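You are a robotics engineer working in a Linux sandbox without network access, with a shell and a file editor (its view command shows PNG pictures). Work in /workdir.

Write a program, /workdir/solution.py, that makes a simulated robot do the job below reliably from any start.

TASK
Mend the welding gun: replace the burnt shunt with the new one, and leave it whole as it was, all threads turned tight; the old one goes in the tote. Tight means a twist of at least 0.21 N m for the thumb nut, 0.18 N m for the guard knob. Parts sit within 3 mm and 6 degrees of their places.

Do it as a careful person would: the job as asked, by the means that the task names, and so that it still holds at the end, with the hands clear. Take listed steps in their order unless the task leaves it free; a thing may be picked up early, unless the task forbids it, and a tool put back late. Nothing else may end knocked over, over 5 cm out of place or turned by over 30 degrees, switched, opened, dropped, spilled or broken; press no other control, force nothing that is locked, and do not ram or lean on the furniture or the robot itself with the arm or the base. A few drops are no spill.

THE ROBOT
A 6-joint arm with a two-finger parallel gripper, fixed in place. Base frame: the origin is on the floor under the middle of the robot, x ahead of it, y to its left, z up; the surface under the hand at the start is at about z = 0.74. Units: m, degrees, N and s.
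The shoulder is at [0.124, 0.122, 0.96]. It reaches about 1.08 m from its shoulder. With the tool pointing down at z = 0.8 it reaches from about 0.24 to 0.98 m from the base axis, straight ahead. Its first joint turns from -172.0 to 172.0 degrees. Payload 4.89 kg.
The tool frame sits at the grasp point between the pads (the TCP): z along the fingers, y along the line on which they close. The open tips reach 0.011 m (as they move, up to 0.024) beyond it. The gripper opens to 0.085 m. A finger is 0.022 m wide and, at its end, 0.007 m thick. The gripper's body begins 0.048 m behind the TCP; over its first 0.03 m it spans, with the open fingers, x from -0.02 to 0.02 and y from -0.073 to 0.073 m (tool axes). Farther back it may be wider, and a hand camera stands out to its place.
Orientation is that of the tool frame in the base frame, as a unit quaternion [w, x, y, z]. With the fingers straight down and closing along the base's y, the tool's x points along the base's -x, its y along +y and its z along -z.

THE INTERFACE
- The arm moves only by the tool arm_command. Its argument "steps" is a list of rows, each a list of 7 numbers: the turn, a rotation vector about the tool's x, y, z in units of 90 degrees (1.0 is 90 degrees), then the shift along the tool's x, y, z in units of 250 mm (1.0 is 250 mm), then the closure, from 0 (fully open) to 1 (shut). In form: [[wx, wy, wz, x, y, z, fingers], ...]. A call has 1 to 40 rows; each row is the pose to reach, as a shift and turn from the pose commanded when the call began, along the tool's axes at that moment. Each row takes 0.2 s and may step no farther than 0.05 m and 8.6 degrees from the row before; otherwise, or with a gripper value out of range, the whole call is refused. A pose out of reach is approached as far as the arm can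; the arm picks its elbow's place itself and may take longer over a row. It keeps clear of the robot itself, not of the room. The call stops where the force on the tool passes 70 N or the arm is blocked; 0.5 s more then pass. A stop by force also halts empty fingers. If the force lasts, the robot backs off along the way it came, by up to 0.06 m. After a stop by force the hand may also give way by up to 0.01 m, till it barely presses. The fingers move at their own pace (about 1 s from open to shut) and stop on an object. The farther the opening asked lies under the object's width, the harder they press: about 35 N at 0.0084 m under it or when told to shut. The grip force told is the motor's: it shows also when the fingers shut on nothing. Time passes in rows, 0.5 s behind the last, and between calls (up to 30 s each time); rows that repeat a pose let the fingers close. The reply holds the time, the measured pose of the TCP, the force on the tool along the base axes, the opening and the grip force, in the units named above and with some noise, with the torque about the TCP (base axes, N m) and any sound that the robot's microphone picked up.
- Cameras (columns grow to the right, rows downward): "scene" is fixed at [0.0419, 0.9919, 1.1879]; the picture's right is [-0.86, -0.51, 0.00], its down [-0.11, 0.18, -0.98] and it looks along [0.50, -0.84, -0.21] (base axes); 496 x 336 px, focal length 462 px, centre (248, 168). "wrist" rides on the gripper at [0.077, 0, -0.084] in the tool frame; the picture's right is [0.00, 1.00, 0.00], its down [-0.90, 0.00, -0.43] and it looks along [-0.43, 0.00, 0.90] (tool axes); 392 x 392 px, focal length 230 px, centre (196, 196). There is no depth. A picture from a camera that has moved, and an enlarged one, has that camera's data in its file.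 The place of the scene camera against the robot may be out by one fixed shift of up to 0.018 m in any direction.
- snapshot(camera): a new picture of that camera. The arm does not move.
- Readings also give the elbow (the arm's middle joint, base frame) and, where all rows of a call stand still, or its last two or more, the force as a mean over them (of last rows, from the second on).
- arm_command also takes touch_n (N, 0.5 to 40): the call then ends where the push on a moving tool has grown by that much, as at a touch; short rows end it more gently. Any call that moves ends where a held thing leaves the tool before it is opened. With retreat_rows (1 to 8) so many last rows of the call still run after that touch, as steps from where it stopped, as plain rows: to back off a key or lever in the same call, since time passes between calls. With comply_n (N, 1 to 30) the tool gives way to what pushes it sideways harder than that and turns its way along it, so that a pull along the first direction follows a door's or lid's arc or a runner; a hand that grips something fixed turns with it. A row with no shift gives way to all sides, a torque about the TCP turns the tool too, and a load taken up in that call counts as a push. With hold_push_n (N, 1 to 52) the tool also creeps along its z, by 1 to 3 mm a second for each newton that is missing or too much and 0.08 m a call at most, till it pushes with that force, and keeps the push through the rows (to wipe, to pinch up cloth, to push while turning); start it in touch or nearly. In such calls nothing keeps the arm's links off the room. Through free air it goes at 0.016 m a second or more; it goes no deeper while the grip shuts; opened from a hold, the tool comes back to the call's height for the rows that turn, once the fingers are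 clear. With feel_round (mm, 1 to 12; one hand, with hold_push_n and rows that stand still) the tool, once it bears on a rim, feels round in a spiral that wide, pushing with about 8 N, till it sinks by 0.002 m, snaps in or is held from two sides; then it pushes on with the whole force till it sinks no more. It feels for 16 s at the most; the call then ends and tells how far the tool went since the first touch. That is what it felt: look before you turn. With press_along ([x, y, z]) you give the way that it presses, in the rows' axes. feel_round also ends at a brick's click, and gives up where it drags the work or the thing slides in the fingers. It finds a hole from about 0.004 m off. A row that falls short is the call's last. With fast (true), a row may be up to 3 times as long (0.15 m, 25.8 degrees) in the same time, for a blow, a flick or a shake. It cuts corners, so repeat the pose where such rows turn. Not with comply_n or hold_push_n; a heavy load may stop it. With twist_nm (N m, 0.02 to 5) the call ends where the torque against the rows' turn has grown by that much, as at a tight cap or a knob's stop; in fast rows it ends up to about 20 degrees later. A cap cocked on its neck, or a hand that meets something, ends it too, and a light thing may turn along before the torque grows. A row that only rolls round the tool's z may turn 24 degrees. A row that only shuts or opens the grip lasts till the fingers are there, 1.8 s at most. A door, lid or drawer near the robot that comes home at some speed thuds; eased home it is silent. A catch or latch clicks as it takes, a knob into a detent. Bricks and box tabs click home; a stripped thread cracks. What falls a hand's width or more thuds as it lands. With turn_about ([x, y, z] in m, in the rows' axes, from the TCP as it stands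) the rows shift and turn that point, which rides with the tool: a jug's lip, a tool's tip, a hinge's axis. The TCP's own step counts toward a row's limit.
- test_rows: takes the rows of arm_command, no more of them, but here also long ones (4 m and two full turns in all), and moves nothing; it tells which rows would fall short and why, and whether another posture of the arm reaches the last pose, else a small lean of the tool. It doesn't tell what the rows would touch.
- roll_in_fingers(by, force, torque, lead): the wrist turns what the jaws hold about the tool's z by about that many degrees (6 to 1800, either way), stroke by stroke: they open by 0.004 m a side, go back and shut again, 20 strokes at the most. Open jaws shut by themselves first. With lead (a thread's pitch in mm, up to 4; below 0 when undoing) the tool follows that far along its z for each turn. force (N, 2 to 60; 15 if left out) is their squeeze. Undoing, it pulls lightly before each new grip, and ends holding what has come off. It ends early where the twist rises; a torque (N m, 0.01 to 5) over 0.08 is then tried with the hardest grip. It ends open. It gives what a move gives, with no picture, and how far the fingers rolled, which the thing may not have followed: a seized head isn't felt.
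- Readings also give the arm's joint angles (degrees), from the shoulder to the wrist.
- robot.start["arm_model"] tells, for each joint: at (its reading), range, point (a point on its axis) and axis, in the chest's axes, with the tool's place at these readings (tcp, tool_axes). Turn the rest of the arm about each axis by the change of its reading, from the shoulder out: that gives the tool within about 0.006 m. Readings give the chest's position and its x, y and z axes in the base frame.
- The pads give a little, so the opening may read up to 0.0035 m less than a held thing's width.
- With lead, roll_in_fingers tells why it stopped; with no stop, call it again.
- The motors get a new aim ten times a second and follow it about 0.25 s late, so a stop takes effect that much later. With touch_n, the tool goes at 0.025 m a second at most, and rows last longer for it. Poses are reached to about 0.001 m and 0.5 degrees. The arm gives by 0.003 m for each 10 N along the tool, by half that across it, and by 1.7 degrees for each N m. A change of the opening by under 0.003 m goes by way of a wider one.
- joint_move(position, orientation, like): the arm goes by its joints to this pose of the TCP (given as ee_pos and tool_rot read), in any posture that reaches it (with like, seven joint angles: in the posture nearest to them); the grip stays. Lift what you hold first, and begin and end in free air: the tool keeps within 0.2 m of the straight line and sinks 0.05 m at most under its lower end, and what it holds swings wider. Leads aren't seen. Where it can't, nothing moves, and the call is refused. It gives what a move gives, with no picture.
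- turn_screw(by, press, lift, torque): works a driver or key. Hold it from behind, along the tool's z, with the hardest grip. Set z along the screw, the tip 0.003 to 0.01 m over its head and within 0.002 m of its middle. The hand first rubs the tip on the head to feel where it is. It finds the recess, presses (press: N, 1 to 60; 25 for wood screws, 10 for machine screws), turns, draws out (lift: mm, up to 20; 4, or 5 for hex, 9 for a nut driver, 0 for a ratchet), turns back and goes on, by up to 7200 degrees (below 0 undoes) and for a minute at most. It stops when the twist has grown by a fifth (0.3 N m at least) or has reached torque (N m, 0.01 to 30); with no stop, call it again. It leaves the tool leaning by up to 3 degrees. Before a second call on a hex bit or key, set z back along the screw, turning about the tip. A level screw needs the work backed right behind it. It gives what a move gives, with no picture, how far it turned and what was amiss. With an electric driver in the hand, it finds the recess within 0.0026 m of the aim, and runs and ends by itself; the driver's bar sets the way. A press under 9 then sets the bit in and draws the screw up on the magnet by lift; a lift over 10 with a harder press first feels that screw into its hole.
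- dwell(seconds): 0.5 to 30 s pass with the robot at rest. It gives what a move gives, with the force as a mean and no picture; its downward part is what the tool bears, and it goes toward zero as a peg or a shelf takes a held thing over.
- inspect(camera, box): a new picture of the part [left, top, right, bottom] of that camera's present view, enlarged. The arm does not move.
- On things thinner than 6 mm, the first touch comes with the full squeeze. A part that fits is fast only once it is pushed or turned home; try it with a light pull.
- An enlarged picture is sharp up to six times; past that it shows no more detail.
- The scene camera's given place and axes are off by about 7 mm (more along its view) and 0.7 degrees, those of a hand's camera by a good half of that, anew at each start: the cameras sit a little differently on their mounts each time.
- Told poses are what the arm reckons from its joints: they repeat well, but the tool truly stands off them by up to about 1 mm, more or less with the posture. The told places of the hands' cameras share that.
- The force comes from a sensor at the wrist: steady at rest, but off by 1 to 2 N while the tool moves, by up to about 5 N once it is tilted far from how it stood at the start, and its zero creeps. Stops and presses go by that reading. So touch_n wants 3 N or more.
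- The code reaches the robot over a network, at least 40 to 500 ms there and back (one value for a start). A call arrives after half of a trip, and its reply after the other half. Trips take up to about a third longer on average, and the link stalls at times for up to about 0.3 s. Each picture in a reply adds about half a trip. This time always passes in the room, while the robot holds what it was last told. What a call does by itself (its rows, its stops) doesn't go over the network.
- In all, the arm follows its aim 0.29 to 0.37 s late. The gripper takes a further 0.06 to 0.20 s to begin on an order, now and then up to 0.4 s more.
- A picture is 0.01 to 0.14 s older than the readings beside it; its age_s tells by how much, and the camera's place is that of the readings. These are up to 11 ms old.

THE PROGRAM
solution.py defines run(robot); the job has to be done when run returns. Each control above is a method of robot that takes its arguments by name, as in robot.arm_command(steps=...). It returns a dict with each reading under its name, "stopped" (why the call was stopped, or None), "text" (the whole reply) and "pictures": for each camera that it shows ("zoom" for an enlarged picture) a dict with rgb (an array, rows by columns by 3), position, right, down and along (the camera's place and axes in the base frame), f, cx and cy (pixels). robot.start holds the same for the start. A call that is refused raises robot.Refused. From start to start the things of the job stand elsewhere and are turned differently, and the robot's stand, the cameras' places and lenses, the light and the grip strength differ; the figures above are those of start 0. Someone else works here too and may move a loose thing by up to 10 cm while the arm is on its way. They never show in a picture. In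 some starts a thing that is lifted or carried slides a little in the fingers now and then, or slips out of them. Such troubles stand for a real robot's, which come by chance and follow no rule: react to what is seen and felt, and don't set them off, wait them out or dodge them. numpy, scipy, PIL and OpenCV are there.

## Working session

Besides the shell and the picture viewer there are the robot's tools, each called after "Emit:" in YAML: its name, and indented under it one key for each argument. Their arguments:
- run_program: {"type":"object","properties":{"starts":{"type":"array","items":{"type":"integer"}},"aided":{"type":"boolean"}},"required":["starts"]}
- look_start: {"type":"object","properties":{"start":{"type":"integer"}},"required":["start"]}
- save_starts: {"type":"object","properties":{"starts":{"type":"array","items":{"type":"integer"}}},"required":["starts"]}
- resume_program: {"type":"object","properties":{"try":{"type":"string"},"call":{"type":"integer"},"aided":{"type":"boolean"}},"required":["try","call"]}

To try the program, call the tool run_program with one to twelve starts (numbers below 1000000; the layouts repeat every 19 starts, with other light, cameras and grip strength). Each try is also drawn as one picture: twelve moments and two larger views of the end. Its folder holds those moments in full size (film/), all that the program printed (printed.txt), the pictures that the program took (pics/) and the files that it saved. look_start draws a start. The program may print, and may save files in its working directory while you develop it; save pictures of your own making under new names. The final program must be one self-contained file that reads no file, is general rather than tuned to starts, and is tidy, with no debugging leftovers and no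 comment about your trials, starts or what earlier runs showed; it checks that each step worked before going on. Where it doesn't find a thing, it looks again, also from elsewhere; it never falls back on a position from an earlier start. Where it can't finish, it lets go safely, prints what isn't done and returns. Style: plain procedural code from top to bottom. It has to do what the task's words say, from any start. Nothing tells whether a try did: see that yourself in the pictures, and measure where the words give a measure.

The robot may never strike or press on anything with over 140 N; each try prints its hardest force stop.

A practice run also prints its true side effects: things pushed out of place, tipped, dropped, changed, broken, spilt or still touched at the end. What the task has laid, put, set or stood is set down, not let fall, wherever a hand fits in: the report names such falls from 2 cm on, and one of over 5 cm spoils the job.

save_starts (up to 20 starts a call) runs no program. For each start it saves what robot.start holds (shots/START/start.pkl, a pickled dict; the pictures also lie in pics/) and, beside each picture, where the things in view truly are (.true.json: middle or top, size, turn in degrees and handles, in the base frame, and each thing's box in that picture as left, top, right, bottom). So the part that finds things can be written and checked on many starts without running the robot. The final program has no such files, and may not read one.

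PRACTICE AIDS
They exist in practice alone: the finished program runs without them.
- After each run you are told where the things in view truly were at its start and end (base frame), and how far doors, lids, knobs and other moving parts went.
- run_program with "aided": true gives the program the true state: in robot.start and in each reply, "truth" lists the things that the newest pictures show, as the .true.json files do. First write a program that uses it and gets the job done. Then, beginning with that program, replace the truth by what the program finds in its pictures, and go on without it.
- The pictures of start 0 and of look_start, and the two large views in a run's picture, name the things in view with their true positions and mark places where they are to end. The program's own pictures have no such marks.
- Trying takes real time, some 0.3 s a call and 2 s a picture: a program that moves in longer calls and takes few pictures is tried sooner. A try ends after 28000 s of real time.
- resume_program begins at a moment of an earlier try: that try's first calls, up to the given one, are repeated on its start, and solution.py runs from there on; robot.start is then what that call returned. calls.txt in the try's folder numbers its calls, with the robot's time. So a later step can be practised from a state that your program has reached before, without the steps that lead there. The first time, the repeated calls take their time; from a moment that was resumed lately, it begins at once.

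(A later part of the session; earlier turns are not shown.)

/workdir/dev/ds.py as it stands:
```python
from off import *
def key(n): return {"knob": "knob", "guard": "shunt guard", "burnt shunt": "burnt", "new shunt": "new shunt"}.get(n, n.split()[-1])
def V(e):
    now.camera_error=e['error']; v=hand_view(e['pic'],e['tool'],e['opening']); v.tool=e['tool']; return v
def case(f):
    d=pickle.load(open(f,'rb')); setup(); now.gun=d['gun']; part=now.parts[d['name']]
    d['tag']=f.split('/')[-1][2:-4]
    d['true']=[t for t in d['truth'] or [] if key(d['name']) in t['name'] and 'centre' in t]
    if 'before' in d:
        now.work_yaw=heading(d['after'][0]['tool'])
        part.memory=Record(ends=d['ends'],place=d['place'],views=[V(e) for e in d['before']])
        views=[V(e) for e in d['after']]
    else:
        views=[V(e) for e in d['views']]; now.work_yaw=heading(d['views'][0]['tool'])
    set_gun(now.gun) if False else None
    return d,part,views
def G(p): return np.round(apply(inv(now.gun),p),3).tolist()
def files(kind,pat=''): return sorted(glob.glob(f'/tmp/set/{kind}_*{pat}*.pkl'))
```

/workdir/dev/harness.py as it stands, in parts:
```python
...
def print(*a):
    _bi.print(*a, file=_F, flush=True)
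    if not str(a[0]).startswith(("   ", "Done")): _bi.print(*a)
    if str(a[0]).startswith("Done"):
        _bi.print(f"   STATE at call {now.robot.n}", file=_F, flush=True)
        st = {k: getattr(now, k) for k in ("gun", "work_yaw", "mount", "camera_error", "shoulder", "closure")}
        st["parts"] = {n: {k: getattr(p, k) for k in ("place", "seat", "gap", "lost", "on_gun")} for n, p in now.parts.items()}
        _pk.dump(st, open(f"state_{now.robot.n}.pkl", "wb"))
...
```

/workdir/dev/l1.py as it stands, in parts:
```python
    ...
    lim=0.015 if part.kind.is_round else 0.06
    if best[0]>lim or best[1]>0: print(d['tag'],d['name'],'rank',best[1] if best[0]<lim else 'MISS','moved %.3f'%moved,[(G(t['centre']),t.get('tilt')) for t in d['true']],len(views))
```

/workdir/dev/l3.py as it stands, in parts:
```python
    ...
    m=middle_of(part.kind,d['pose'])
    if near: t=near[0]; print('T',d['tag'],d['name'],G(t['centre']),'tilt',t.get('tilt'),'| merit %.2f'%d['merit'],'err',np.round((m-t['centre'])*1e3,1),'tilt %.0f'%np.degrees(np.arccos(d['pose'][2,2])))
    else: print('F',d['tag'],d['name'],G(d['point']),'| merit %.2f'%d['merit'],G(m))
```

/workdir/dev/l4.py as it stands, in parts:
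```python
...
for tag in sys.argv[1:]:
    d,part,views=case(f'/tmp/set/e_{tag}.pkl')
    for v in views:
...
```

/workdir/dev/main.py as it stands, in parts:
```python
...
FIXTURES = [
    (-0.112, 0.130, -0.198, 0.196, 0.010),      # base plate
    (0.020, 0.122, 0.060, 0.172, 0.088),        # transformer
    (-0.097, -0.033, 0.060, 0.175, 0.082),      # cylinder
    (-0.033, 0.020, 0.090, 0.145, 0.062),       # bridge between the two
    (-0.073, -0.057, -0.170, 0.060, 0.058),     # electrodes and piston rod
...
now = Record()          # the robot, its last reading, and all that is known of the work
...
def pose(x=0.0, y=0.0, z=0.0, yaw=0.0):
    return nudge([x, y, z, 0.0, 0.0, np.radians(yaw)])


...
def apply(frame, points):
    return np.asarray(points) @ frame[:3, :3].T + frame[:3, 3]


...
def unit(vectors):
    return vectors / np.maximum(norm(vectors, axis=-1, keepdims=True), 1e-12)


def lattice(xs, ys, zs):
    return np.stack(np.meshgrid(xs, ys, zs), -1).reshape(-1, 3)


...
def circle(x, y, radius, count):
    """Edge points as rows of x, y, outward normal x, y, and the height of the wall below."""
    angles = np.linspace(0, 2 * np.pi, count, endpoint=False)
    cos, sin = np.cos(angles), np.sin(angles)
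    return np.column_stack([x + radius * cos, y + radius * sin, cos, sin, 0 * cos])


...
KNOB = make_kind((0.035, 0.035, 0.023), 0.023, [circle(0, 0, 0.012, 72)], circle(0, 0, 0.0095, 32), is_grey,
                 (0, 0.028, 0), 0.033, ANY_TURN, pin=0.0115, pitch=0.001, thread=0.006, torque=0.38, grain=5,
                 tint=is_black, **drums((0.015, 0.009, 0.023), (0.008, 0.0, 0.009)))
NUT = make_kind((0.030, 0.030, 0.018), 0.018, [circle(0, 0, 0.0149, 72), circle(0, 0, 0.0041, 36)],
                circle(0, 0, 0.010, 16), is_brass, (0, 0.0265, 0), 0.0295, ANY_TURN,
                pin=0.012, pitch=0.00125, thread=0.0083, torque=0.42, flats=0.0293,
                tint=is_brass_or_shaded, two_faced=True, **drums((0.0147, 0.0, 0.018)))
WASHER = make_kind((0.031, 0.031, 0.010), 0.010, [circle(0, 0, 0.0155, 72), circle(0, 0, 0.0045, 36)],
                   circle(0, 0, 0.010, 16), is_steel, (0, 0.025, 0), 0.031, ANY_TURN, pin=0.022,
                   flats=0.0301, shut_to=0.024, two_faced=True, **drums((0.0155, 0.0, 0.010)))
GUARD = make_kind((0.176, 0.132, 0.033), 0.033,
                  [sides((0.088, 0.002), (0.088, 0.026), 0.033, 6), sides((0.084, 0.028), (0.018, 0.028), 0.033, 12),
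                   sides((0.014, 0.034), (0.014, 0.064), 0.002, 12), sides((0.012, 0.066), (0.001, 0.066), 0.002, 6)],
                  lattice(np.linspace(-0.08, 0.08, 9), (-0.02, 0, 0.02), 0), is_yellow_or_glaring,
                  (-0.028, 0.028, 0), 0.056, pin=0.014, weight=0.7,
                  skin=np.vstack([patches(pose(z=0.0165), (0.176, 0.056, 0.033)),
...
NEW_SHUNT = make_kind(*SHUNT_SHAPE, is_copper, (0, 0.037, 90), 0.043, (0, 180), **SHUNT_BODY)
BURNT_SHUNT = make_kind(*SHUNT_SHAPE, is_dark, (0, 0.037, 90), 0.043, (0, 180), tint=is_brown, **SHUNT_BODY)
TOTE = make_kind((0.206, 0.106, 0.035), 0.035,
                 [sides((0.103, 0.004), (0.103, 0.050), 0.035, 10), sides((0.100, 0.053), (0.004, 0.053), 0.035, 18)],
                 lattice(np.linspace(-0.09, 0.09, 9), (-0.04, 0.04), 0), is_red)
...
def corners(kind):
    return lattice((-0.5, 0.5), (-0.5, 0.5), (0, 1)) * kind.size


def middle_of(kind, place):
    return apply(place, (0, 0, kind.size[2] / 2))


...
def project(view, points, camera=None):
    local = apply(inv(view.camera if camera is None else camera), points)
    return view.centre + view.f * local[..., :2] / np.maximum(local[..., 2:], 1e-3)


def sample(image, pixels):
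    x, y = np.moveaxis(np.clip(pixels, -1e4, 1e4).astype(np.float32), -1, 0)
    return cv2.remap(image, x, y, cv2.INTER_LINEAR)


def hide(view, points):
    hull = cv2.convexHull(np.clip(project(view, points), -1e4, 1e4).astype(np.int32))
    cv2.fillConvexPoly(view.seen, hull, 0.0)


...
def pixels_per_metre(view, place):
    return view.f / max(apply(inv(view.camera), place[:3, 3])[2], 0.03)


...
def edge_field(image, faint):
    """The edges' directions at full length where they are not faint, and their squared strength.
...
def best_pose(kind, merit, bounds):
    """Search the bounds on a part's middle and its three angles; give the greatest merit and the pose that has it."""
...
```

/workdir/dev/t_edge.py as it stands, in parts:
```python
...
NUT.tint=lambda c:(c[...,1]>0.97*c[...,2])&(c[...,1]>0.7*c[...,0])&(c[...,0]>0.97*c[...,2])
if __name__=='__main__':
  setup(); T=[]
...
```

```bash
cd /workdir/dev; cat > df.py <<'EOF'
from ds import *
import time,os
K=float(os.environ.get('K',0.8)); CW=float(os.environ.get('CW',0.4)); GROW=float(os.environ.get('GROW',0.003))
def drum_model(rows, holes, shades):
    bits=[]
    for r,z in [(r,z) for r,*ends in rows for z in ends]+holes:
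        n=int(r*1500)
        bits+=[[x,y,z,-2*np.pi*y/n,2*np.pi*x/n,0] for x,y in circle(0,0,r,n)[:,:2]]
    bits+=[[0,y,z,0,0,(t-b)/3] for r,b,t in rows for y in (r,-r) for z in np.linspace(b,t,7)[1::2]]
    bits=np.array(bits)
    probes=np.array([[x,y,z] for r,b,t in rows for g in (-GROW,GROW) for x,y in circle(0,0,r+g,12)[:,:2] for z in (b-g*.7,t+g*.7)])
    el=np.radians(np.arange(-90,91,3.0))
    d=np.column_stack([np.cos(el),0*el,np.sin(el)])
    def first_met(points,steps):
        x,y,z=np.moveaxis(points[None,:,None]+steps[:,None]*d[:,None,None],-1,0)
        met=sum(k*((np.hypot(x,y)<r-1e-4)&(z>b+1e-4)&(z<t-1e-4)) for k,(r,b,t) in enumerate(rows,1))
        return np.take_along_axis(met,np.argmax(met>0,-1)[...,None],-1)[...,0]
    vis=first_met(bits[:,:3],np.arange(0.0005,0.04,0.0005))==0
    lab=first_met(probes,np.arange(0.04,-0.04,-0.0005))
    return bits,vis,probes,np.array(shades)[lab]
MODELS={'knob':drum_model([(0.015,0.009,0.023),(0.008,0,0.009)],[(0.0033,0.0)],(-1,1,-1)),
        'nut':drum_model([(0.0147,0.006,0.018),(0.008,0,0.006)],[(0.0041,0.0),(0.0041,0.018)],(-1,1,1)),
        'washer':drum_model([(0.0155,0,0.01)],[(0.0045,0.0),(0.0045,0.01)],(0,1))}
def make_merit(name,kind,views,point,blurs=(0.4,),parts=False):
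    bits,vis,probes,lab=MODELS[name]
    fields=[]
    for view in views:
        mm = pixels_per_metre(view, pose(*point)) / 1000
        image = cv2.GaussianBlur(view.image, (0, 0), 0.25 * mm)
        edges = edge_field(image, (6 + 0.08 * image.mean(-1)) / mm)[0]
        field = (np.dstack([edges.real, edges.imag, kind.tint(image)]) * view.seen[..., None]).astype(np.float32)
        fields.append(np.mean([cv2.GaussianBlur(field, (0, 0), s * mm) for s in blurs],0))
    def merit(middles,turns,parts=False):
        axes=turns[:,:,2]; S=[];Ls=[];Ci=[];Co=[]
        for view,field in zip(views,fields):
            sight=unit(view.camera[:3,3]-middles); side=unit(np.cross(axes,sight))
            frames=np.stack([np.cross(side,axes),side,axes],1)
            k=np.rint(np.degrees(np.arcsin((sight*axes).sum(1)))/3+30).astype(int)
            origin=(middles-axes*kind.top/2)[:,None]
            a,b_=(project(view,origin+(bits[:,:3]+s*bits[:,3:])@frames) for s in (-.5,.5))
            steps=(b_-a)@[1,1j]; way=steps**2/(abs(steps)+1e-9)*vis[k]
            s=-((sample(field,(a+b_)/2)@[1,-1j,0])*way).real
            S.append(s.sum(1)-K*abs((s*way/(abs(way)+1e-9)).sum(1))); Ls.append(abs(way).sum(1)-K*abs(way.sum(1)))
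            c=sample(field,project(view,origin+probes@frames))[...,2]
            Ci.append((c*(lab[k]>0)).sum(1)/(lab[k]>0).sum(1)); Co.append((c*(lab[k]<0)).sum(1)/((lab[k]<0).sum(1)+1e-9))
        E=np.sum(S,0)/np.sum(Ls,0); ci=np.mean(Ci,0); co=np.mean(Co,0)
        if parts: return E,ci,co
        return E+CW*(ci-co)
    return merit
def fit(name,kind,views,point,merit):
    heights = np.maximum(point[2] + np.array([-0.02, 0.02]), now.gun[2, 3] + kind.top / 2 + np.array([-0.002, 0.012]))
    bounds = [*np.add.outer(point[:2], (-0.022, 0.022)), heights, (0, 90 if name=='washer' else 180), (0, 0), (-230, 230)]
    return best_pose(kind,merit,bounds)
TT='036s19_00 036s19_07 036s19_08 036s19_10 036s20_03 036s20_04 036s20_07 036s22_00 036s22_20 036s22_23 036s23_00 036s25_01 036s26_01 036s27_00 036s28_05 036s28_08 036s29_00 036s29_17 036s30_00 036s30_06'.split()
if __name__=='__main__':
    import sys
    blurs=eval(sys.argv[1]); which=sys.argv[2]
    tags=TT if which=='T' else [l.split()[0] for l in sorted(open('/tmp/F0.txt'),key=lambda l:l.split()[2],reverse=True)][:24] if which=='F' else which.split(',')
    for tag in tags:
        d,part,views=case(f'/tmp/set/e_{tag}.pkl'); name=d['name'].split()[-1]; kind=part.kind; t0=time.time()
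        merit=make_merit(name,kind,views,d['point'],blurs); m,p=fit(name,kind,views,d['point'],merit)
        mid=middle_of(kind,p); t=min(d['true'],key=lambda t:norm(mid-t['centre'])) if d['true'] else dict(centre=mid*0)
        print(tag,name,'%.2f'%m,np.round(np.ravel(merit(mid[None],p[None,:3,:3],True)),2),'err',np.round((mid-t['centre'])*1e3),'tilt %.0f'%np.degrees(np.arccos(p[2,2])),t.get('tilt'),'guess',np.round((d['point']-t['centre'])*1e3),'%.1fs'%(time.time()-t0),flush=True)
EOF
cp /tmp/F.txt /tmp/F0.txt
(CW=0.6 python df.py "(0.4,1.2)" T > /tmp/T.txt & CW=0.6 python df.py "(0.4,1.2)" F > /tmp/F.txt; wait); sort -k2,2 /tmp/T.txt; echo; sort -k2,3 -r /tmp/F.txt | head -30
```

```text
036s19_07 knob 0.77 [0.31 0.91 0.13] err [ 1. -1. -1.] tilt 91 90 guess [  1.  -2. -11.] 3.3s
036s19_08 knob 0.73 [0.3  0.9  0.19] err [ 1. -1. -1.] tilt 90 90 guess [ -2. -18.  -5.] 3.7s
036s22_00 knob 0.72 [0.26 0.8  0.03] err [-1. -0. -1.] tilt 90 90 guess [-4. -2. -2.] 3.5s
036s23_00 knob 0.75 [0.31 0.9  0.17] err [-1. -0. -0.] tilt 91 90 guess [ 0. -0. -6.] 3.3s
036s25_01 knob 0.83 [0.42 0.91 0.22] err [ 0. -1.  1.] tilt 178 180 guess [-1.  1. -6.] 2.6s
036s26_01 knob 0.78 [0.3  0.96 0.15] err [ 1.  1. -1.] tilt 56 47 guess [-4.  0.  2.] 3.7s
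036s28_05 knob 0.87 [0.43 0.8  0.07] err [ 0. -1.  1.] tilt 178 180 guess [ 3. -1. -5.] 2.8s
036s28_08 knob 0.82 [0.44 0.7  0.07] err [ 1. -1.  1.] tilt 176 180 guess [-13.  -8.   1.] 3.3s
036s29_00 knob 0.73 [0.27 0.88 0.12] err [-0. -0.  0.] tilt 90 90 guess [-3. -2. -6.] 3.2s
036s29_17 knob 0.52 [0.16 0.8  0.21] err [ 5. -1. -3.] tilt 111 90 guess [ 27.   1. -11.] 4.0s
036s30_06 knob 0.88 [0.44 0.86 0.13] err [0. 1. 0.] tilt 179 180 guess [-3.  1. -6.] 2.5s
036s19_00 nut 1.12 [0.57 0.98 0.05] err [ 0. -1. -0.] tilt 180 180 guess [ 2. -3. -4.] 2.2s
036s19_10 nut 1.15 [0.61 1.   0.1 ] err [-1. -1. -1.] tilt 41 42 guess [-17.  -3.  -2.] 3.4s
036s20_03 nut 1.05 [0.5  0.97 0.06] err [-1.  0. -1.] tilt 90 90 guess [-8.  7. -6.] 3.5s
036s27_00 nut 1.13 [0.57 0.98 0.04] err [ 0. -0. -0.] tilt 180 180 guess [-1.  0. -4.] 2.5s
036s30_00 nut 1.07 [0.5  0.99 0.04] err [ 1.  1. -0.] tilt 91 90 guess [-4.  4. -4.] 3.7s
036s20_04 washer 1.07 [0.47 1.   0.  ] err [-1. -0. -1.] tilt 88 90 guess [-9.  1. -6.] 2.6s
036s20_07 washer 0.78 [0.18 1.   0.  ] err [  3.   0. -13.] tilt 34 90 guess [ 24.  -6. -11.] 2.3s
036s22_20 washer 1.15 [0.55 1.   0.  ] err [-0. -0. -2.] tilt 89 90 guess [-1.  7. -6.] 3.0s
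036s22_23 washer 1.17 [0.57 1.   0.  ] err [-0. -0. -2.] tilt 90 90 guess [ -7. -13. -11.] 2.8s

036s20_06 washer 0.79 [0.19 0.99 0.  ] err [148. 406.  73.] tilt 62 90 guess [153. 385.  53.] 4.4s
036s20_05 washer 0.79 [0.2  0.99 0.  ] err [36.  5. 42.] tilt 62 0 guess [ 31. -17.  23.] 3.2s
036s20_15 washer 0.78 [0.19 0.99 0.  ] err [63. -2. 17.] tilt 62 0 guess [ 52. -14.  -2.] 4.0s
036s26_06 nut 0.88 [0.36 0.93 0.06] err [ 4. -2. -1.] tilt 35 180 guess [ 26. -16.  -4.] 2.9s
036s19_23 nut 0.83 [0.36 0.91 0.13] err [-1.  5. -2.] tilt 42 180 guess [21. 27. -2.] 4.6s
036s19_19 nut 0.78 [0.32 0.9  0.13] err [-1. -7. -1.] tilt 44 180 guess [-20. -29.   0.] 3.4s
036s26_41 nut 0.66 [0.16 0.92 0.09] err [ 2. -6.  9.] tilt 111 0 guess [ 21. -28.  10.] 3.8s
036s19_61 nut 0.57 [0.24 0.73 0.18] err [1. 6. 2.] tilt 63 0 guess [ 23.  28. -15.] 4.8s
036s19_59 nut 0.57 [0.18 0.87 0.22] err [-134.  -37.  -33.] tilt 70 0 guess [-142.  -35.  -20.] 3.0s
036s19_43 nut 0.55 [0.16 0.83 0.18] err [124.  84.  53.] tilt 69 180 guess [129.  79.  46.] 2.9s
036s19_60 nut 0.52 [0.1  0.91 0.22] err [-131.  -38.  -40.] tilt 86 0 guess [-124.  -59.  -60.] 4.3s
036s27_36 nut 0.49 [0.13 0.97 0.36] err [ 142. -111.    6.] tilt 64 180 guess [ 151. -126.   26.] 3.5s
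036s27_46 nut 0.48 [0.14 0.99 0.43] err [ 146. -115.    3.] tilt 58 179 guess [ 162. -133.   -4.] 3.5s
036s26_37 nut 0.48 [0.28 0.52 0.18] err [208. 279.  75.] tilt 48 180 guess [230. 263.  91.] 4.3s
036s27_16 nut 0.46 [0.17 0.99 0.51] err [ 146. -118.   22.] tilt 56 180 guess [ 140. -121.   41.] 4.1s
036s20_00 nut 0.43 [0.2  0.69 0.32] err [ 15.  22. -57.] tilt 66 0 guess [ 22.  44. -51.] 4.6s
036s19_45 nut 0.40 [0.05 0.79 0.22] err [120.  79.  71.] tilt 73 180 guess [105.  61.  91.] 3.6s
036s28_02 nut 0.39 [0.21 0.62 0.31] err [-24.  38. -25.] tilt 115 0 guess [ -7.  51. -14.] 3.7s
036s19_13 nut 0.36 [0.11 0.7  0.27] err [ 131. -146.   16.] tilt 89 42 guess [ 144. -129.   -3.] 4.6s
036s25_02 knob 0.57 [0.09 0.98 0.18] err [330.  59.  59.] tilt 111 180 guess [341.  76.  69.] 2.9s
036s21_02 knob 0.27 [0.23 0.11 0.05] err [231. 362.  57.] tilt 61 90 guess [242. 373.  54.] 3.8s
036s25_07 knob 0.25 [0.19 0.13 0.03] err [334. 156.  61.] tilt 69 180 guess [341. 151.  64.] 4.1s
036s28_11 knob 0.23 [0.21 0.06 0.03] err [143. 292.  63.] tilt 63 180 guess [156. 314.  60.] 5.8s
036s28_06 knob 0.21 [0.22 0.01 0.02] err [145. 301.  46.] tilt 64 180 guess [156. 320.  55.] 4.8s
```

```bash
cd /workdir/dev; cat > l6.py <<'EOF'
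from ds import *
import sys
KIND={'knob':KNOB,'nut':NUT,'washer':WASHER,'shunt guard':GUARD,'new shunt':NEW_SHUNT,'burnt':BURNT_SHUNT,'tote':TOTE}
def mask_known(view,d,target):
    for x0,x1,y0,y1,top in FIXTURES: hide(view,apply(now.gun,lattice((x0,x1),(y0,y1),(0,top))))
    for t in d['truth']:
        for k,kind in KIND.items():
            if k in t['name'] and t is not target:
                c=t.get('centre',t.get('top')); z=t['foot_top_z'][0] if 'foot_top_z' in t else now.gun[2,3]
                hide(view,apply(pose(c[0],c[1],z,t['yaw']+(0 if kind is TOTE else 90)),corners(kind)+np.sign(corners(kind))*[.008,.008,0]))
def odd_spots(view,near):
    axis=np.arange(-0.3,0.3,0.002)
    grid=(lattice(axis,axis,0.008)+near).reshape(len(axis),-1,3)
    pixels=project(view,grid); flat=np.uint8(sample(view.image,pixels))
    usual=cv2.medianBlur(flat,31)
    contrast=np.float32(np.minimum(norm(np.float32(flat)-usual,axis=-1)/(norm(usual,axis=-1)+30),0.3))*(sample(view.seen,pixels)>.99)
    contrast=cv2.GaussianBlur(contrast,(0,0),4)
    score=contrast-cv2.dilate(contrast,cv2.circle(np.zeros((37,37),np.uint8),(18,18),18,1))
    out=[]
    for _ in range(5):
        _,s,_,(c,r)=cv2.minMaxLoc(score); out.append((s,grid[r,c])); cv2.circle(score,(c,r),12,-1,-1)
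    return out
last=None; R=[]
for f in files('d'):
    d,part,views=case(f)
    if not part.kind.is_round: continue
    sig=(d['tag'][:6],d['name'],[np.round(t['centre'],2).tolist() for t in d['true']])
    if sig==last: continue
    last=sig
    for t in d['true']:
        g=G(t['centre'])
        if g[2]>0.02 or g[2]<0: continue
        o=[]
        for v in views:
            if sample(v.seen,project(v,np.array([[t['centre']]]))+[[[0,-10]]])[0,0]<.99: continue
            keep=v.seen.copy(); mask_known(v,d,t)
            S=odd_spots(v,np.array([*v.tool[:2,3],now.gun[2,3]])); v.seen=keep
            hit=[k for k,(s,p) in enumerate(S) if norm(p[:2]-t['centre'][:2])<0.02]
            o.append((hit[0],round(S[hit[0]][0],2),round(max(s for k,(s,p) in enumerate(S) if k!=hit[0]),2)) if hit else 'MISS')
        print(d['tag'],d['name'],g,t['tilt'],o)
        break
EOF
python l6.py | cut -c1-170
```

```text
035s11_00 front washer [-0.148, -0.001, 0.005] 0 [(0, 0.11, 0.06), (2, 0.08, 0.09), (3, 0.08, 0.13), (2, 0.06, 0.1)]
035s13_00 knob [-0.189, -0.102, 0.015] 90 [(0, 0.16, 0.06), (0, 0.22, 0.14), (0, 0.17, 0.13), (0, 0.22, 0.16)]
035s13_01 knob [-0.186, -0.12, 0.015] 90 [(0, 0.23, 0.09), (0, 0.18, 0.12), (0, 0.19, 0.18), (0, 0.19, 0.05)]
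035s3_00 rear nut [-0.19, -0.24, 0.009] 0 [(0, 0.23, 0.09), (0, 0.2, 0.08), (0, 0.23, 0.12)]
035s3_01 front washer [-0.169, -0.0, 0.005] 0 [(0, 0.09, 0.09), (3, 0.07, 0.11), (0, 0.1, 0.09), (0, 0.07, 0.05)]
035s3_02 front washer [-0.12, 0.004, 0.015] 90 [(0, 0.11, 0.07), (0, 0.12, 0.11), (0, 0.12, 0.09), (0, 0.12, 0.06)]
035s3_03 front washer [-0.142, -0.11, 0.005] 0 [(1, 0.1, 0.1), (1, 0.09, 0.09), (0, 0.09, 0.08), (0, 0.09, 0.04)]
035s3_04 front washer [-0.154, -0.116, 0.005] 0 [(0, 0.12, 0.08), (2, 0.06, 0.08), (0, 0.07, 0.06), (0, 0.06, 0.05)]
035s3_05 front washer [-0.142, -0.101, 0.005] 0 [(0, 0.11, 0.08), (1, 0.08, 0.08), (0, 0.07, 0.06), (0, 0.09, 0.05)]
035s3_07 front nut [-0.21, -0.064, 0.009] 0 [(0, 0.17, 0.1), (0, 0.21, 0.07), (0, 0.19, 0.07), (1, 0.15, 0.16)]
035s3_08 knob [-0.238, -0.031, 0.011] 0 [(0, 0.22, 0.09), (0, 0.22, 0.11)]
035s6_00 front washer [-0.171, 0.001, 0.005] 0 [(0, 0.11, 0.07), (1, 0.1, 0.12), (1, 0.06, 0.09), (1, 0.07, 0.07)]
035s6_01 rear nut [-0.199, 0.121, 0.009] 0 [(0, 0.22, 0.09), (0, 0.23, 0.08)]
035s6_02 front nut [-0.192, 0.246, 0.014] 90 [(0, 0.22, 0.08), (0, 0.23, 0.09), (0, 0.23, 0.12)]
036s19_00 front nut [-0.272, 0.254, 0.009] 180 [(0, 0.23, 0.05)]
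036s19_01 front nut [-0.299, 0.214, 0.009] 0 [(0, 0.23, 0.07)]
036s19_02 front washer [-0.273, -0.146, 0.005] 0 [(0, 0.18, 0.1), (0, 0.11, 0.1)]
036s19_03 knob [-0.263, 0.089, 0.016] 90 [(0, 0.21, 0.07)]
036s19_08 front nut [-0.196, 0.116, 0.012] 42 [(0, 0.23, 0.08), (0, 0.22, 0.06), (0, 0.23, 0.07), (0, 0.24, 0.12)]
036s19_09 front nut [-0.188, -0.123, 0.009] 0 ['MISS', (0, 0.24, 0.04), (0, 0.24, 0.06), (0, 0.23, 0.05)]
036s19_10 front nut [-0.17, -0.092, 0.009] 180 [(0, 0.23, 0.07), (0, 0.23, 0.07), (0, 0.24, 0.06), (0, 0.22, 0.07)]
036s19_11 front nut [-0.191, -0.119, 0.009] 180 [(0, 0.24, 0.09), (0, 0.23, 0.11), (0, 0.24, 0.15), (0, 0.24, 0.06)]
036s19_20 front nut [-0.19, 0.121, 0.009] 180 [(0, 0.23, 0.08), (0, 0.23, 0.02), (0, 0.24, 0.05), 'MISS']
036s19_21 front nut [-0.19, 0.12, 0.009] 180 [(0, 0.24, 0.1), (0, 0.22, 0.03), (0, 0.23, 0.06), (0, 0.23, 0.05)]
036s20_07 front nut [-0.189, -0.251, 0.015] 90 [(0, 0.23, 0.03), (0, 0.21, 0.13), (0, 0.2, 0.15)]
036s20_08 front nut [-0.192, -0.116, 0.01] 0 [(0, 0.23, 0.03), (0, 0.19, 0.04), (0, 0.24, 0.17), (0, 0.24, 0.15)]
036s20_09 front washer [-0.277, -0.213, 0.016] 90 [(0, 0.18, 0.03), (0, 0.18, 0.03)]
036s21_05 knob [-0.339, -0.045, 0.016] 90 []
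036s21_09 front washer [-0.248, -0.135, 0.005] 180 [(0, 0.11, 0.04), (0, 0.09, 0.04)]
036s21_10 front nut [-0.213, 0.005, 0.009] 180 [(0, 0.2, 0.1), (0, 0.24, 0.06), (0, 0.17, 0.16)]
036s22_00 knob [-0.158, -0.199, 0.017] 90 [(0, 0.16, 0.14), (0, 0.18, 0.12), (0, 0.18, 0.09), (0, 0.19, 0.1)]
036s22_04 front washer [-0.21, -0.146, 0.016] 90 [(0, 0.19, 0.11), (0, 0.21, 0.13), (0, 0.17, 0.13), (0, 0.18, 0.06)]
036s22_05 front washer [-0.17, -0.019, 0.006] 0 [(1, 0.09, 0.12), (1, 0.06, 0.07), (2, 0.07, 0.17), (0, 0.12, 0.1)]
036s23_02 knob [-0.165, -0.045, 0.016] 90 [(0, 0.17, 0.09), (0, 0.17, 0.07), (0, 0.18, 0.08), (0, 0.17, 0.12)]
036s23_08 front nut [-0.099, 0.01, 0.019] 180 ['MISS', 'MISS', 'MISS', 'MISS']
036s23_09 front washer [-0.169, 0.0, 0.005] 0 [(0, 0.13, 0.07), (1, 0.09, 0.1), (1, 0.05, 0.09), (1, 0.05, 0.07)]
036s23_10 front washer [-0.25, -0.001, 0.005] 0 [(0, 0.1, 0.08), (1, 0.08, 0.08), (0, 0.08, 0.06), (0, 0.09, 0.05)]
036s23_11 front washer [-0.162, 0.007, 0.005] 0 [(0, 0.12, 0.08), (0, 0.08, 0.07), (3, 0.04, 0.08), (1, 0.07, 0.09)]
036s23_12 front washer [-0.267, 0.207, 0.005] 180 [(2, 0.03, 0.08), (0, 0.14, 0.08), (0, 0.11, 0.08), (0, 0.18, 0.09)]
036s25_00 knob [-0.189, 0.284, 0.011] 0 [(1, 0.09, 0.15)]
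036s25_06 knob [-0.251, -0.106, 0.011] 180 [(1, 0.22, 0.23), (0, 0.22, 0.12)]
036s26_00 knob [-0.217, -0.293, 0.013] 47 [(0, 0.17, 0.07), (1, 0.09, 0.1), (0, 0.22, 0.14)]
036s26_05 front washer [-0.284, -0.233, 0.005] 180 [(0, 0.13, 0.04), (0, 0.13, 0.03)]
036s26_06 front washer [-0.205, 0.011, 0.005] 0 [(0, 0.12, 0.06), (0, 0.11, 0.05), (0, 0.15, 0.12), (0, 0.15, 0.05)]
036s26_07 front washer [-0.194, -0.017, 0.005] 0 [(0, 0.13, 0.05), (0, 0.11, 0.04), (0, 0.19, 0.12), (0, 0.14, 0.03)]
036s26_12 front nut [-0.198, -0.061, 0.009] 180 [(0, 0.23, 0.04), (0, 0.24, 0.08), (0, 0.23, 0.12), (0, 0.23, 0.13)]
036s26_13 front nut [-0.188, -0.14, 0.009] 180 [(0, 0.23, 0.08), (0, 0.24, 0.08), (0, 0.24, 0.1), (0, 0.24, 0.05)]
036s26_15 front nut [-0.269, -0.061, 0.009] 180 [(0, 0.24, 0.09), (0, 0.24, 0.13), (0, 0.23, 0.03), (0, 0.24, 0.13)]
036s27_00 front nut [-0.129, -0.003, 0.009] 180 [(0, 0.21, 0.13), (0, 0.21, 0.04), (0, 0.2, 0.09), (0, 0.19, 0.15)]
036s27_01 front nut [-0.155, 0.075, 0.009] 180 [(0, 0.2, 0.12), (0, 0.21, 0.04), (0, 0.21, 0.1), (0, 0.15, 0.06)]
036s27_02 front nut [-0.17, -0.12, 0.01] 177 [(0, 0.2, 0.03), (0, 0.24, 0.08), (0, 0.24, 0.05), (0, 0.24, 0.06)]
036s28_00 front nut [-0.294, -0.051, 0.008] 0 []
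036s28_02 knob [-0.231, -0.09, 0.01] 180 [(0, 0.22, 0.21), (0, 0.23, 0.16)]
036s29_00 knob [-0.124, -0.134, 0.016] 90 [(0, 0.2, 0.03), (0, 0.19, 0.04), (0, 0.2, 0.05), (0, 0.16, 0.14)]
036s30_00 front nut [-0.215, 0.069, 0.014] 90 [(0, 0.23, 0.07), (0, 0.21, 0.09), (0, 0.23, 0.13), (0, 0.23, 0.07)]
036s30_01 front nut [-0.293, 0.002, 0.009] 0 [(0, 0.22, 0.07), (0, 0.23, 0.14), (0, 0.23, 0.09), (0, 0.24, 0.14)]
036s30_13 knob [-0.138, 0.208, 0.011] 180 [(0, 0.16, 0.09), (0, 0.18, 0.12)]
```

```bash
cd /workdir/dev; cat > l7.py <<'EOF'
from ds import *
import sys,time
exec(open('l6.py').read().split('def odd_spots')[0].split('import sys')[1])
def clear_each(points,fixtures=FIXTURES):
    x,y,z=apply(inv(now.gun),points).T
    return np.min([np.max([x0-x,x-x1,y0-y,y-y1,z-top],axis=0) for x0,x1,y0,y1,top in fixtures],0)
def change(part, old, new):
    rows, columns = np.indices(new.seen.shape)
    rays = np.dstack([(np.dstack([columns, rows]) - new.centre) / new.f, np.ones(rows.shape)])
    pixels = project(old, apply(new.camera, 0.42 * rays))
    was = sample(old.image, pixels)
    new.seen *= sample(old.seen, pixels) > 0.99
    gain=np.median(was[new.seen > 0] / (new.image[new.seen > 0] + 1))
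    was,present = np.minimum([was,new.image * gain],255*min(1,gain))
    low, high = cv2.erode(was, np.ones((3, 3))), cv2.dilate(was, np.ones((3, 3)))
    surely, or_shadow = (np.maximum(present - high, shade * low - present).max(-1) for shade in (0.75, 1.0))
    changed = np.float32(0.75 * np.clip(surely / 20 - 0.25, 0, 1) + 0.25 * np.clip(or_shadow / 25 - 0.2, 0, 1))
    outline = project(new, apply(part.memory.place, corners(part.kind) * (1.6 if part.kind.is_round else 1.1,)*1 * [1,1,1/1.1]))
    cv2.fillConvexPoly(changed, cv2.convexHull(outline.astype(np.int32)), float(not part.kind.is_round))
    return changed * new.seen * (part.kind.is_round or part.kind.tint(new.image))
def oddity(view):
    usual=cv2.medianBlur(np.uint8(view.image),41)
    return np.float32(np.clip(4*norm(view.image-usual,axis=-1)/(norm(usual,axis=-1)+30)-0.2,0,1))*view.seen
def points(part,views,maps,centre):
    axis=np.arange(-0.45,0.45,0.005)
    grid=lattice(axis,axis,np.arange(0.008,0.15,0.007))+[*centre[:2],now.gun[2,3]]
    grid=grid[(grid[:,2]<now.gun[2,3]+0.02)|(clear_each(grid,FIXTURES[:-2])<0.04)]
    score=0
    for view,shown in zip(views,maps):
        if part.kind.is_round:
            shown=cv2.GaussianBlur(cv2.morphologyEx(shown,cv2.MORPH_OPEN,np.ones((OP,OP))),(0,0),4)
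            shown=shown-RING*cv2.dilate(shown,cv2.circle(np.zeros((45,45),np.uint8),(22,22),22,1))
        else: shown=cv2.GaussianBlur(shown,(0,0),12)
        x,y=np.clip(project(view,grid)+0.5,0,391).astype(int).T
        shown[[0,-1]]=0; shown[:,[0,-1]]=0
        score=score+np.clip(shown,0,1)[y,x]**POW
    out=[]
    while len(out)<4:
        k=np.argmax(score); out.append((score[k],grid[k])); score[norm(grid[:,:2]-grid[k,:2],axis=1)<0.035]=0
    return out
mode=sys.argv[1]; OP=int(sys.argv[2]); RING=float(sys.argv[3]); POW=float(sys.argv[4])
last=None; ranks=[]
for f in files('d'):
    d,part,views=case(f)
    if part.kind.is_round==(mode=='big'): continue
    sig=(d['tag'][:6],d['name'],[np.round(t['centre'],2).tolist() for t in d['true']])
    if sig==last or not d['true']: continue
    last=sig
    ts=[t for t in d['true'] if not (abs(G(t['centre'])[0]-0.065)<0.004 and abs(G(t['centre'])[1])<0.004 and d['name'][:4]!='rear')]
    if not ts: continue
    if mode=='odd':
        ts=[t for t in ts if 0<G(t['centre'])[2]<0.018]
        if not ts: continue
        for v in views: mask_known(v,d,ts[0])
        maps=[oddity(v) for v in views]
    else: maps=[change(part,o,n) for o,n in zip(part.memory.views,views)]
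    t0=time.time(); P=points(part,views,maps,d['ends'].mean(0))
    lim=0.02 if part.kind.is_round else 0.07
    hit=[(k,t) for k,(s,p) in enumerate(P) for t in ts if norm(p-t['centre'])<lim]
    t=hit[0][1] if hit else ts[0]
    moved=norm(d['place'][:2,3]-t['centre'][:2])
    ranks.append(hit[0][0] if hit else 9)
    if len(sys.argv)>5: print(d['tag'],d['name'],G(t['centre']),t['tilt'],'moved %.3f'%moved,'rank',ranks[-1],np.round([s for s,p in P],2),np.round((P[hit[0][0]][1]-t['centre'])*1e3) if hit else [G(p) for s,p in P[:2]],'%.1f'%(time.time()-t0))
print(sys.argv[1:],np.bincount(ranks))
EOF
(python l7.py chg 3 0.5 0.7 v > /tmp/a.txt & python l7.py odd 3 1 0.7 v > /tmp/b.txt; wait); cut -c1-170 /tmp/a.txt; echo; grep -v "rank 0" /tmp/b.txt | cut -c1-170;  grep "washer" /tmp/b.txt | cut -c1-170
```

```text
035s11_00 front washer [-0.148, -0.001, 0.005] 0 moved 0.083 rank 0 [1.91 0.62 0.58 0.54] [-4.  2.  3.] 0.8
035s11_01 rear washer [0.088, 0.127, 0.094] 0 moved 0.031 rank 0 [2.11 0.71 0.6  0.55] [-2. 11. -1.] 0.4
035s11_03 rear washer [0.083, 0.102, 0.094] 0 moved 0.027 rank 0 [2.5  0.79 0.68 0.58] [ 8. -6. -1.] 0.4
035s11_04 front washer [-0.092, 0.016, 0.026] 94 moved 0.080 rank 0 [2.13 0.67 0.53 0.5 ] [-2.  0.  4.] 0.3
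035s11_05 front washer [-0.092, 0.016, 0.026] 94 moved 0.080 rank 0 [2.15 0.52 0.5  0.34] [-2.  0. -3.] 0.5
035s11_06 front washer [-0.092, 0.016, 0.026] 94 moved 0.080 rank 0 [2.19 0.54 0.52 0.51] [-2.  0. -3.] 0.3
035s11_14 front washer [0.044, -0.008, 0.082] 179 moved 0.021 rank 0 [2.47 1.16 0.72 0.59] [ -7.  -6. -10.] 0.3
035s12_00 rear washer [0.069, 0.105, 0.093] 0 moved 0.105 rank 0 [3.59 1.57 0.93 0.84] [ 1. -4. -1.] 0.2
035s13_00 knob [-0.189, -0.102, 0.015] 90 moved 0.196 rank 0 [3.62 0.88 0.65 0.59] [-5. -2. -7.] 0.4
035s13_01 knob [-0.186, -0.12, 0.015] 90 moved 0.023 rank 0 [0.6  0.16 0.13 0.11] [  8. -16.  -0.] 0.3
035s2_01 front washer [-0.065, 0.001, 0.081] 0 moved 0.105 rank 0 [3.32 1.89 0.88 0.86] [ -2.  -3. -10.] 0.7
035s3_00 rear nut [-0.251, -0.057, 0.009] 0 moved 0.321 rank 0 [3.4  0.4  0.33 0.32] [ 9.  2. -1.] 0.6
035s3_01 front washer [-0.169, -0.0, 0.005] 0 moved 0.104 rank 0 [2.05 0.44 0.39 0.38] [2. 0. 3.] 0.4
035s3_02 front washer [-0.12, 0.004, 0.015] 90 moved 0.049 rank 0 [2.68 0.27 0.25 0.25] [-2.  6. -7.] 0.5
035s3_03 front washer [-0.142, -0.11, 0.005] 0 moved 0.111 rank 0 [1.85 0.63 0.59 0.51] [-1.  0.  3.] 0.4
035s3_04 front washer [-0.154, -0.116, 0.005] 0 moved 0.012 rank 9 [3.56 3.42 0.53 0.33] [[-0.194, -0.121, 0.008], [-0.199, -0.051, 0.008]] 0.8
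035s3_05 front washer [-0.142, -0.101, 0.005] 0 moved 0.020 rank 0 [0.94 0.52 0.17 0.16] [ 8. 18.  3.] 0.3
035s3_07 front nut [-0.21, -0.064, 0.009] 0 moved 0.178 rank 0 [2.45 2.42 0.76 0.72] [-2. -1.  6.] 0.2
035s3_08 knob [-0.238, -0.031, 0.011] 0 moved 0.101 rank 9 [0.43 0.43 0.29 0.29] [[0.09, -0.056, 0.099], [0.13, -0.041, 0.036]] 0.4
035s6_00 front washer [-0.171, 0.001, 0.005] 0 moved 0.002 rank 9 [0.24 0.14 0.14 0.12] [[0.138, 0.02, 0.008], [0.103, 0.025, 0.064]] 0.3
035s6_01 rear nut [-0.199, 0.121, 0.009] 0 moved 0.119 rank 0 [2.17 0.47 0.36 0.32] [17.  4. -1.] 0.3
035s6_02 front nut [-0.192, 0.246, 0.014] 90 moved 0.125 rank 9 [0.32 0.27 0.24 0.2 ] [[0.088, 0.055, 0.092], [0.123, 0.035, 0.05]] 0.6
036s19_00 front nut [-0.272, 0.254, 0.009] 180 moved 0.327 rank 0 [2.83 0.27 0.24 0.23] [ 4. -4. -1.] 0.5
036s19_01 front nut [-0.299, 0.214, 0.009] 0 moved 0.317 rank 0 [1.55 0.73 0.61 0.54] [ 6. -9. -1.] 0.3
036s19_02 front washer [-0.273, -0.146, 0.005] 0 moved 0.178 rank 0 [1.35 0.49 0.45 0.41] [-0.  1.  3.] 0.6
036s19_03 knob [-0.263, 0.089, 0.016] 90 moved 0.221 rank 0 [1.79 0.81 0.59 0.42] [ 2. -5. -8.] 0.9
036s19_08 front nut [-0.196, 0.116, 0.012] 42 moved 0.007 rank 9 [0.77 0.64 0.46 0.37] [[0.063, -0.04, 0.12], [0.098, -0.04, 0.078]] 0.6
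036s19_09 front nut [-0.188, -0.123, 0.009] 0 moved 0.238 rank 0 [3.69 0.23 0.16 0.16] [ 2.  0. -1.] 0.3
036s19_10 front nut [-0.17, -0.092, 0.009] 180 moved 0.035 rank 0 [3.45 0.69 0.53 0.42] [ 2.  7. -1.] 0.6
036s19_11 front nut [-0.191, -0.119, 0.009] 180 moved 0.034 rank 0 [3.48 0.43 0.38 0.35] [-4. -2. -1.] 0.4
036s19_20 front nut [-0.19, 0.121, 0.009] 180 moved 0.242 rank 0 [3.85 0.46 0.42 0.42] [-0. -1. -1.] 0.2
036s19_21 front nut [-0.19, 0.12, 0.009] 180 moved 0.001 rank 9 [0.35 0.29 0.29 0.26] [[-0.01, 0.031, 0.148], [0.07, 0.016, 0.029]] 0.2
036s20_04 knob [-0.044, -0.088, 0.022] 0 moved 0.150 rank 0 [2.11 0.74 0.72 0.68] [ -3. -15.   7.] 0.4
036s20_07 front nut [-0.189, -0.251, 0.015] 90 moved 0.011 rank 9 [0.39 0.37 0.3  0.28] [[0.127, -0.07, 0.05], [0.081, -0.046, 0.106]] 0.4
036s20_08 front nut [-0.192, -0.116, 0.01] 0 moved 0.126 rank 0 [3.81 0.9  0.57 0.44] [-3. -5.  5.] 0.7
036s20_09 front washer [-0.277, -0.213, 0.016] 90 moved 0.239 rank 0 [1.7  0.7  0.55 0.52] [-8. -2. -8.] 0.4
036s21_05 knob [-0.339, -0.045, 0.016] 90 moved 0.168 rank 9 [0.73 0.6  0.49 0.44] [[0.082, -0.036, 0.092], [0.089, 0.034, 0.092]] 0.5
036s21_09 front washer [-0.248, -0.135, 0.005] 180 moved 0.157 rank 0 [1.96 1.2  0.87 0.76] [2. 3. 3.] 0.4
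036s21_10 front nut [-0.213, 0.005, 0.009] 180 moved 0.246 rank 0 [2.89 0.39 0.36 0.35] [-1.  2. -1.] 0.3
036s22_00 knob [-0.158, -0.199, 0.017] 90 moved 0.085 rank 0 [3.4  1.4  0.88 0.62] [-2.  3. -9.] 0.5
036s22_04 front washer [-0.21, -0.146, 0.016] 90 moved 0.151 rank 0 [3.46 0.71 0.67 0.58] [-2.  6. -8.] 0.5
036s22_05 front washer [-0.17, -0.019, 0.006] 0 moved 0.139 rank 1 [2.73 1.77 0.37 0.33] [-0.  3.  2.] 0.4
036s23_02 knob [-0.165, -0.045, 0.016] 90 moved 0.079 rank 0 [3.59 0.6  0.53 0.51] [ 0. -1. -8.] 0.5
036s23_08 front nut [-0.099, 0.01, 0.019] 180 moved 0.159 rank 0 [3.7  1.12 0.85 0.57] [ 2. -0.  3.] 0.3
036s23_09 front washer [-0.169, 0.0, 0.005] 0 moved 0.001 rank 9 [0.33 0.32 0.21 0.2 ] [[0.137, -0.115, 0.008], [0.047, -0.04, 0.148]] 0.3
036s23_10 front washer [-0.25, -0.001, 0.005] 0 moved 0.080 rank 0 [2.   1.03 0.16 0.14] [0. 1. 3.] 0.5
036s23_11 front washer [-0.162, 0.007, 0.005] 0 moved 0.089 rank 0 [2.42 0.43 0.4  0.31] [-1.  2.  3.] 0.6
036s23_12 front washer [-0.267, 0.207, 0.005] 180 moved 0.208 rank 0 [3.18 0.48 0.45 0.43] [-0. -2.  3.] 0.6
036s24_00 knob [-0.912, 1.599, -0.725] 90 moved 1.938 rank 9 [0.56 0.35 0.31 0.28] [[-0.187, -0.169, 0.008], [-0.077, 0.019, 0.057]] 0.8
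036s25_00 knob [-0.189, 0.284, 0.011] 0 moved 0.403 rank 0 [1.62 0.71 0.58 0.57] [  2. -10.   4.] 0.5
036s25_06 knob [-0.251, -0.106, 0.011] 180 moved 0.063 rank 0 [1.86 0.66 0.57 0.53] [ 1. -0. -3.] 0.5
036s26_00 knob [-0.217, -0.293, 0.013] 47 moved 0.175 rank 0 [2.77 0.86 0.51 0.45] [-5.  2. -5.] 0.3
036s26_04 front nut [-0.066, 0.0, 0.102] 0 moved 0.234 rank 0 [3.47 1.87 1.36 1.18] [7. 4. 4.] 0.5
036s26_05 front washer [-0.284, -0.233, 0.005] 180 moved 0.259 rank 0 [1.44 0.23 0.19 0.18] [-11.  13.  10.] 0.2
036s26_06 front washer [-0.205, 0.011, 0.005] 0 moved 0.047 rank 0 [2.46 0.42 0.4  0.37] [-2.  2.  3.] 0.2
036s26_07 front washer [-0.194, -0.017, 0.005] 0 moved 0.024 rank 0 [1.44 0.64 0.61 0.54] [-9. -5.  3.] 0.2
036s26_12 front nut [-0.198, -0.061, 0.009] 180 moved 0.054 rank 0 [3.85 0.5  0.41 0.39] [ 1.  1. -1.] 0.2
036s26_13 front nut [-0.188, -0.14, 0.009] 180 moved 0.080 rank 0 [3.84 0.15 0.14 0.13] [-2. -1. -1.] 0.2
036s26_15 front nut [-0.269, -0.061, 0.009] 180 moved 0.111 rank 0 [3.86 0.41 0.41 0.41] [ 0. -1. -1.] 0.2
036s27_00 front nut [-0.129, -0.003, 0.009] 180 moved 0.123 rank 0 [3.85 1.68 0.7  0.69] [-2.  3. -1.] 0.2
036s27_01 front nut [-0.155, 0.075, 0.009] 180 moved 0.195 rank 0 [3.85 1.55 0.24 0.21] [ 1.  1. -1.] 0.2
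036s27_02 front nut [-0.17, -0.12, 0.01] 177 moved 0.197 rank 0 [3.75 0.51 0.43 0.39] [ 1.  5. -2.] 0.2
036s28_00 front nut [-0.294, -0.051, 0.008] 0 moved 0.427 rank 9 [0.69 0.52 0.39 0.36] [[0.102, -0.044, 0.064], [0.077, -0.02, 0.106]] 0.2
036s28_02 knob [-0.231, -0.09, 0.01] 180 moved 0.050 rank 0 [3.55 0.71 0.54 0.43] [-1. -1. -2.] 0.2
036s29_00 knob [-0.124, -0.134, 0.016] 90 moved 0.067 rank 0 [3.42 0.67 0.55 0.32] [ 0. -1. -8.] 0.2
036s30_00 front nut [-0.215, 0.069, 0.014] 90 moved 0.101 rank 0 [3.73 1.48 0.32 0.3 ] [-5.  8. -6.] 0.2
036s30_01 front nut [-0.293, 0.002, 0.009] 0 moved 0.096 rank 0 [3.83 1.69 0.18 0.09] [-2.  3. -1.] 0.2
036s30_13 knob [-0.138, 0.208, 0.011] 180 moved 0.331 rank 0 [1.79 1.49 0.92 0.42] [-2.  2. -3.] 0.2
['chg', '3', '0.5', '0.7', 'v'] [56  1  0  0  0  0  0  0  0 11]

035s11_00 front washer [-0.148, -0.001, 0.005] 0 moved 0.083 rank 3 [2.14 1.98 1.64 1.5 ] [-14.   2.   3.] 0.8
035s3_00 rear nut [-0.19, -0.24, 0.009] 0 moved 0.351 rank 1 [2.73 2.67 1.81 1.23] [-2.  5. -1.] 0.2
035s3_01 front washer [-0.169, -0.0, 0.005] 0 moved 0.104 rank 2 [2.06 1.92 1.51 1.3 ] [2. 0. 3.] 0.5
035s3_03 front washer [-0.142, -0.11, 0.005] 0 moved 0.111 rank 2 [2.14 1.97 1.62 1.33] [-1.  0.  3.] 0.8
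035s3_04 front washer [-0.154, -0.116, 0.005] 0 moved 0.012 rank 1 [2.15 1.5  1.3  1.27] [0. 0. 3.] 0.5
035s3_05 front washer [-0.142, -0.101, 0.005] 0 moved 0.020 rank 1 [2.16 1.57 1.32 1.32] [-2. -2.  3.] 0.5
036s19_02 front washer [-0.273, -0.146, 0.005] 0 moved 0.178 rank 1 [1.35 1.28 1.16 0.78] [15.  6.  3.] 0.4
036s21_05 knob [-0.339, -0.045, 0.016] 90 moved 0.168 rank 9 [0.79 0.51 0.48 0.37] [[0.138, -0.298, 0.008], [-0.184, -0.21, 0.008]] 0.6
036s22_05 front washer [-0.17, -0.019, 0.006] 0 moved 0.139 rank 3 [2.49 1.52 1.49 1.49] [-5.  3.  2.] 0.5
036s25_00 knob [-0.189, 0.284, 0.011] 0 moved 0.403 rank 3 [2.75 2.13 1.53 1.38] [  2. -10.   4.] 0.7
036s25_06 knob [-0.251, -0.106, 0.011] 180 moved 0.063 rank 2 [2.75 2.27 1.74 1.63] [ 1. -0. -3.] 0.4
036s28_00 front nut [-0.294, -0.051, 0.008] 0 moved 0.427 rank 9 [0.99 0.81 0.71 0.42] [[0.017, -0.207, 0.071], [0.035, -0.253, 0.008]] 0.3
['odd', '3', '1', '0.7', 'v'] [44  4  3  3  0  0  0  0  0  2]
035s11_00 front washer [-0.148, -0.001, 0.005] 0 moved 0.083 rank 3 [2.14 1.98 1.64 1.5 ] [-14.   2.   3.] 0.8
035s3_01 front washer [-0.169, -0.0, 0.005] 0 moved 0.104 rank 2 [2.06 1.92 1.51 1.3 ] [2. 0. 3.] 0.5
035s3_02 front washer [-0.12, 0.004, 0.015] 90 moved 0.049 rank 0 [2.18 2.07 1.94 1.47] [-7.  1. -7.] 0.4
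035s3_03 front washer [-0.142, -0.11, 0.005] 0 moved 0.111 rank 2 [2.14 1.97 1.62 1.33] [-1.  0.  3.] 0.8
035s3_04 front washer [-0.154, -0.116, 0.005] 0 moved 0.012 rank 1 [2.15 1.5  1.3  1.27] [0. 0. 3.] 0.5
035s3_05 front washer [-0.142, -0.101, 0.005] 0 moved 0.020 rank 1 [2.16 1.57 1.32 1.32] [-2. -2.  3.] 0.5
035s6_00 front washer [-0.171, 0.001, 0.005] 0 moved 0.002 rank 0 [1.62 0.97 0.7  0.55] [-1. -1.  3.] 0.7
036s19_02 front washer [-0.273, -0.146, 0.005] 0 moved 0.178 rank 1 [1.35 1.28 1.16 0.78] [15.  6.  3.] 0.4
036s20_09 front washer [-0.277, -0.213, 0.016] 90 moved 0.239 rank 0 [1.62 1.26 1.03 0.9 ] [-8. -2. -1.] 0.3
036s21_09 front washer [-0.248, -0.135, 0.005] 180 moved 0.157 rank 0 [1.33 0.54 0.53 0.49] [2. 3. 3.] 0.8
036s22_04 front washer [-0.21, -0.146, 0.016] 90 moved 0.151 rank 0 [3.22 2.2  2.12 1.53] [-2. 11. -8.] 0.2
036s22_05 front washer [-0.17, -0.019, 0.006] 0 moved 0.139 rank 3 [2.49 1.52 1.49 1.49] [-5.  3.  2.] 0.5
036s23_09 front washer [-0.169, 0.0, 0.005] 0 moved 0.001 rank 0 [1.6  0.95 0.85 0.82] [-3. -0.  3.] 0.3
036s23_10 front washer [-0.25, -0.001, 0.005] 0 moved 0.080 rank 0 [1.69 0.91 0.91 0.85] [0. 1. 3.] 0.3
036s23_11 front washer [-0.162, 0.007, 0.005] 0 moved 0.089 rank 0 [1.35 0.97 0.86 0.78] [-1.  2.  3.] 0.3
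036s23_12 front washer [-0.267, 0.207, 0.005] 180 moved 0.208 rank 0 [3.02 1.01 0.87 0.83] [-0. -2.  3.] 0.4
036s26_05 front washer [-0.284, -0.233, 0.005] 180 moved 0.259 rank 0 [1.39 1.16 1.08 1.05] [-11.  13.   3.] 0.7
036s26_06 front washer [-0.205, 0.011, 0.005] 0 moved 0.047 rank 0 [2.53 1.21 1.11 0.98] [-2.  2.  3.] 0.6
036s26_07 front washer [-0.194, -0.017, 0.005] 0 moved 0.024 rank 0 [2.27 1.12 1.02 1.01] [-4.  5.  3.] 0.5
```

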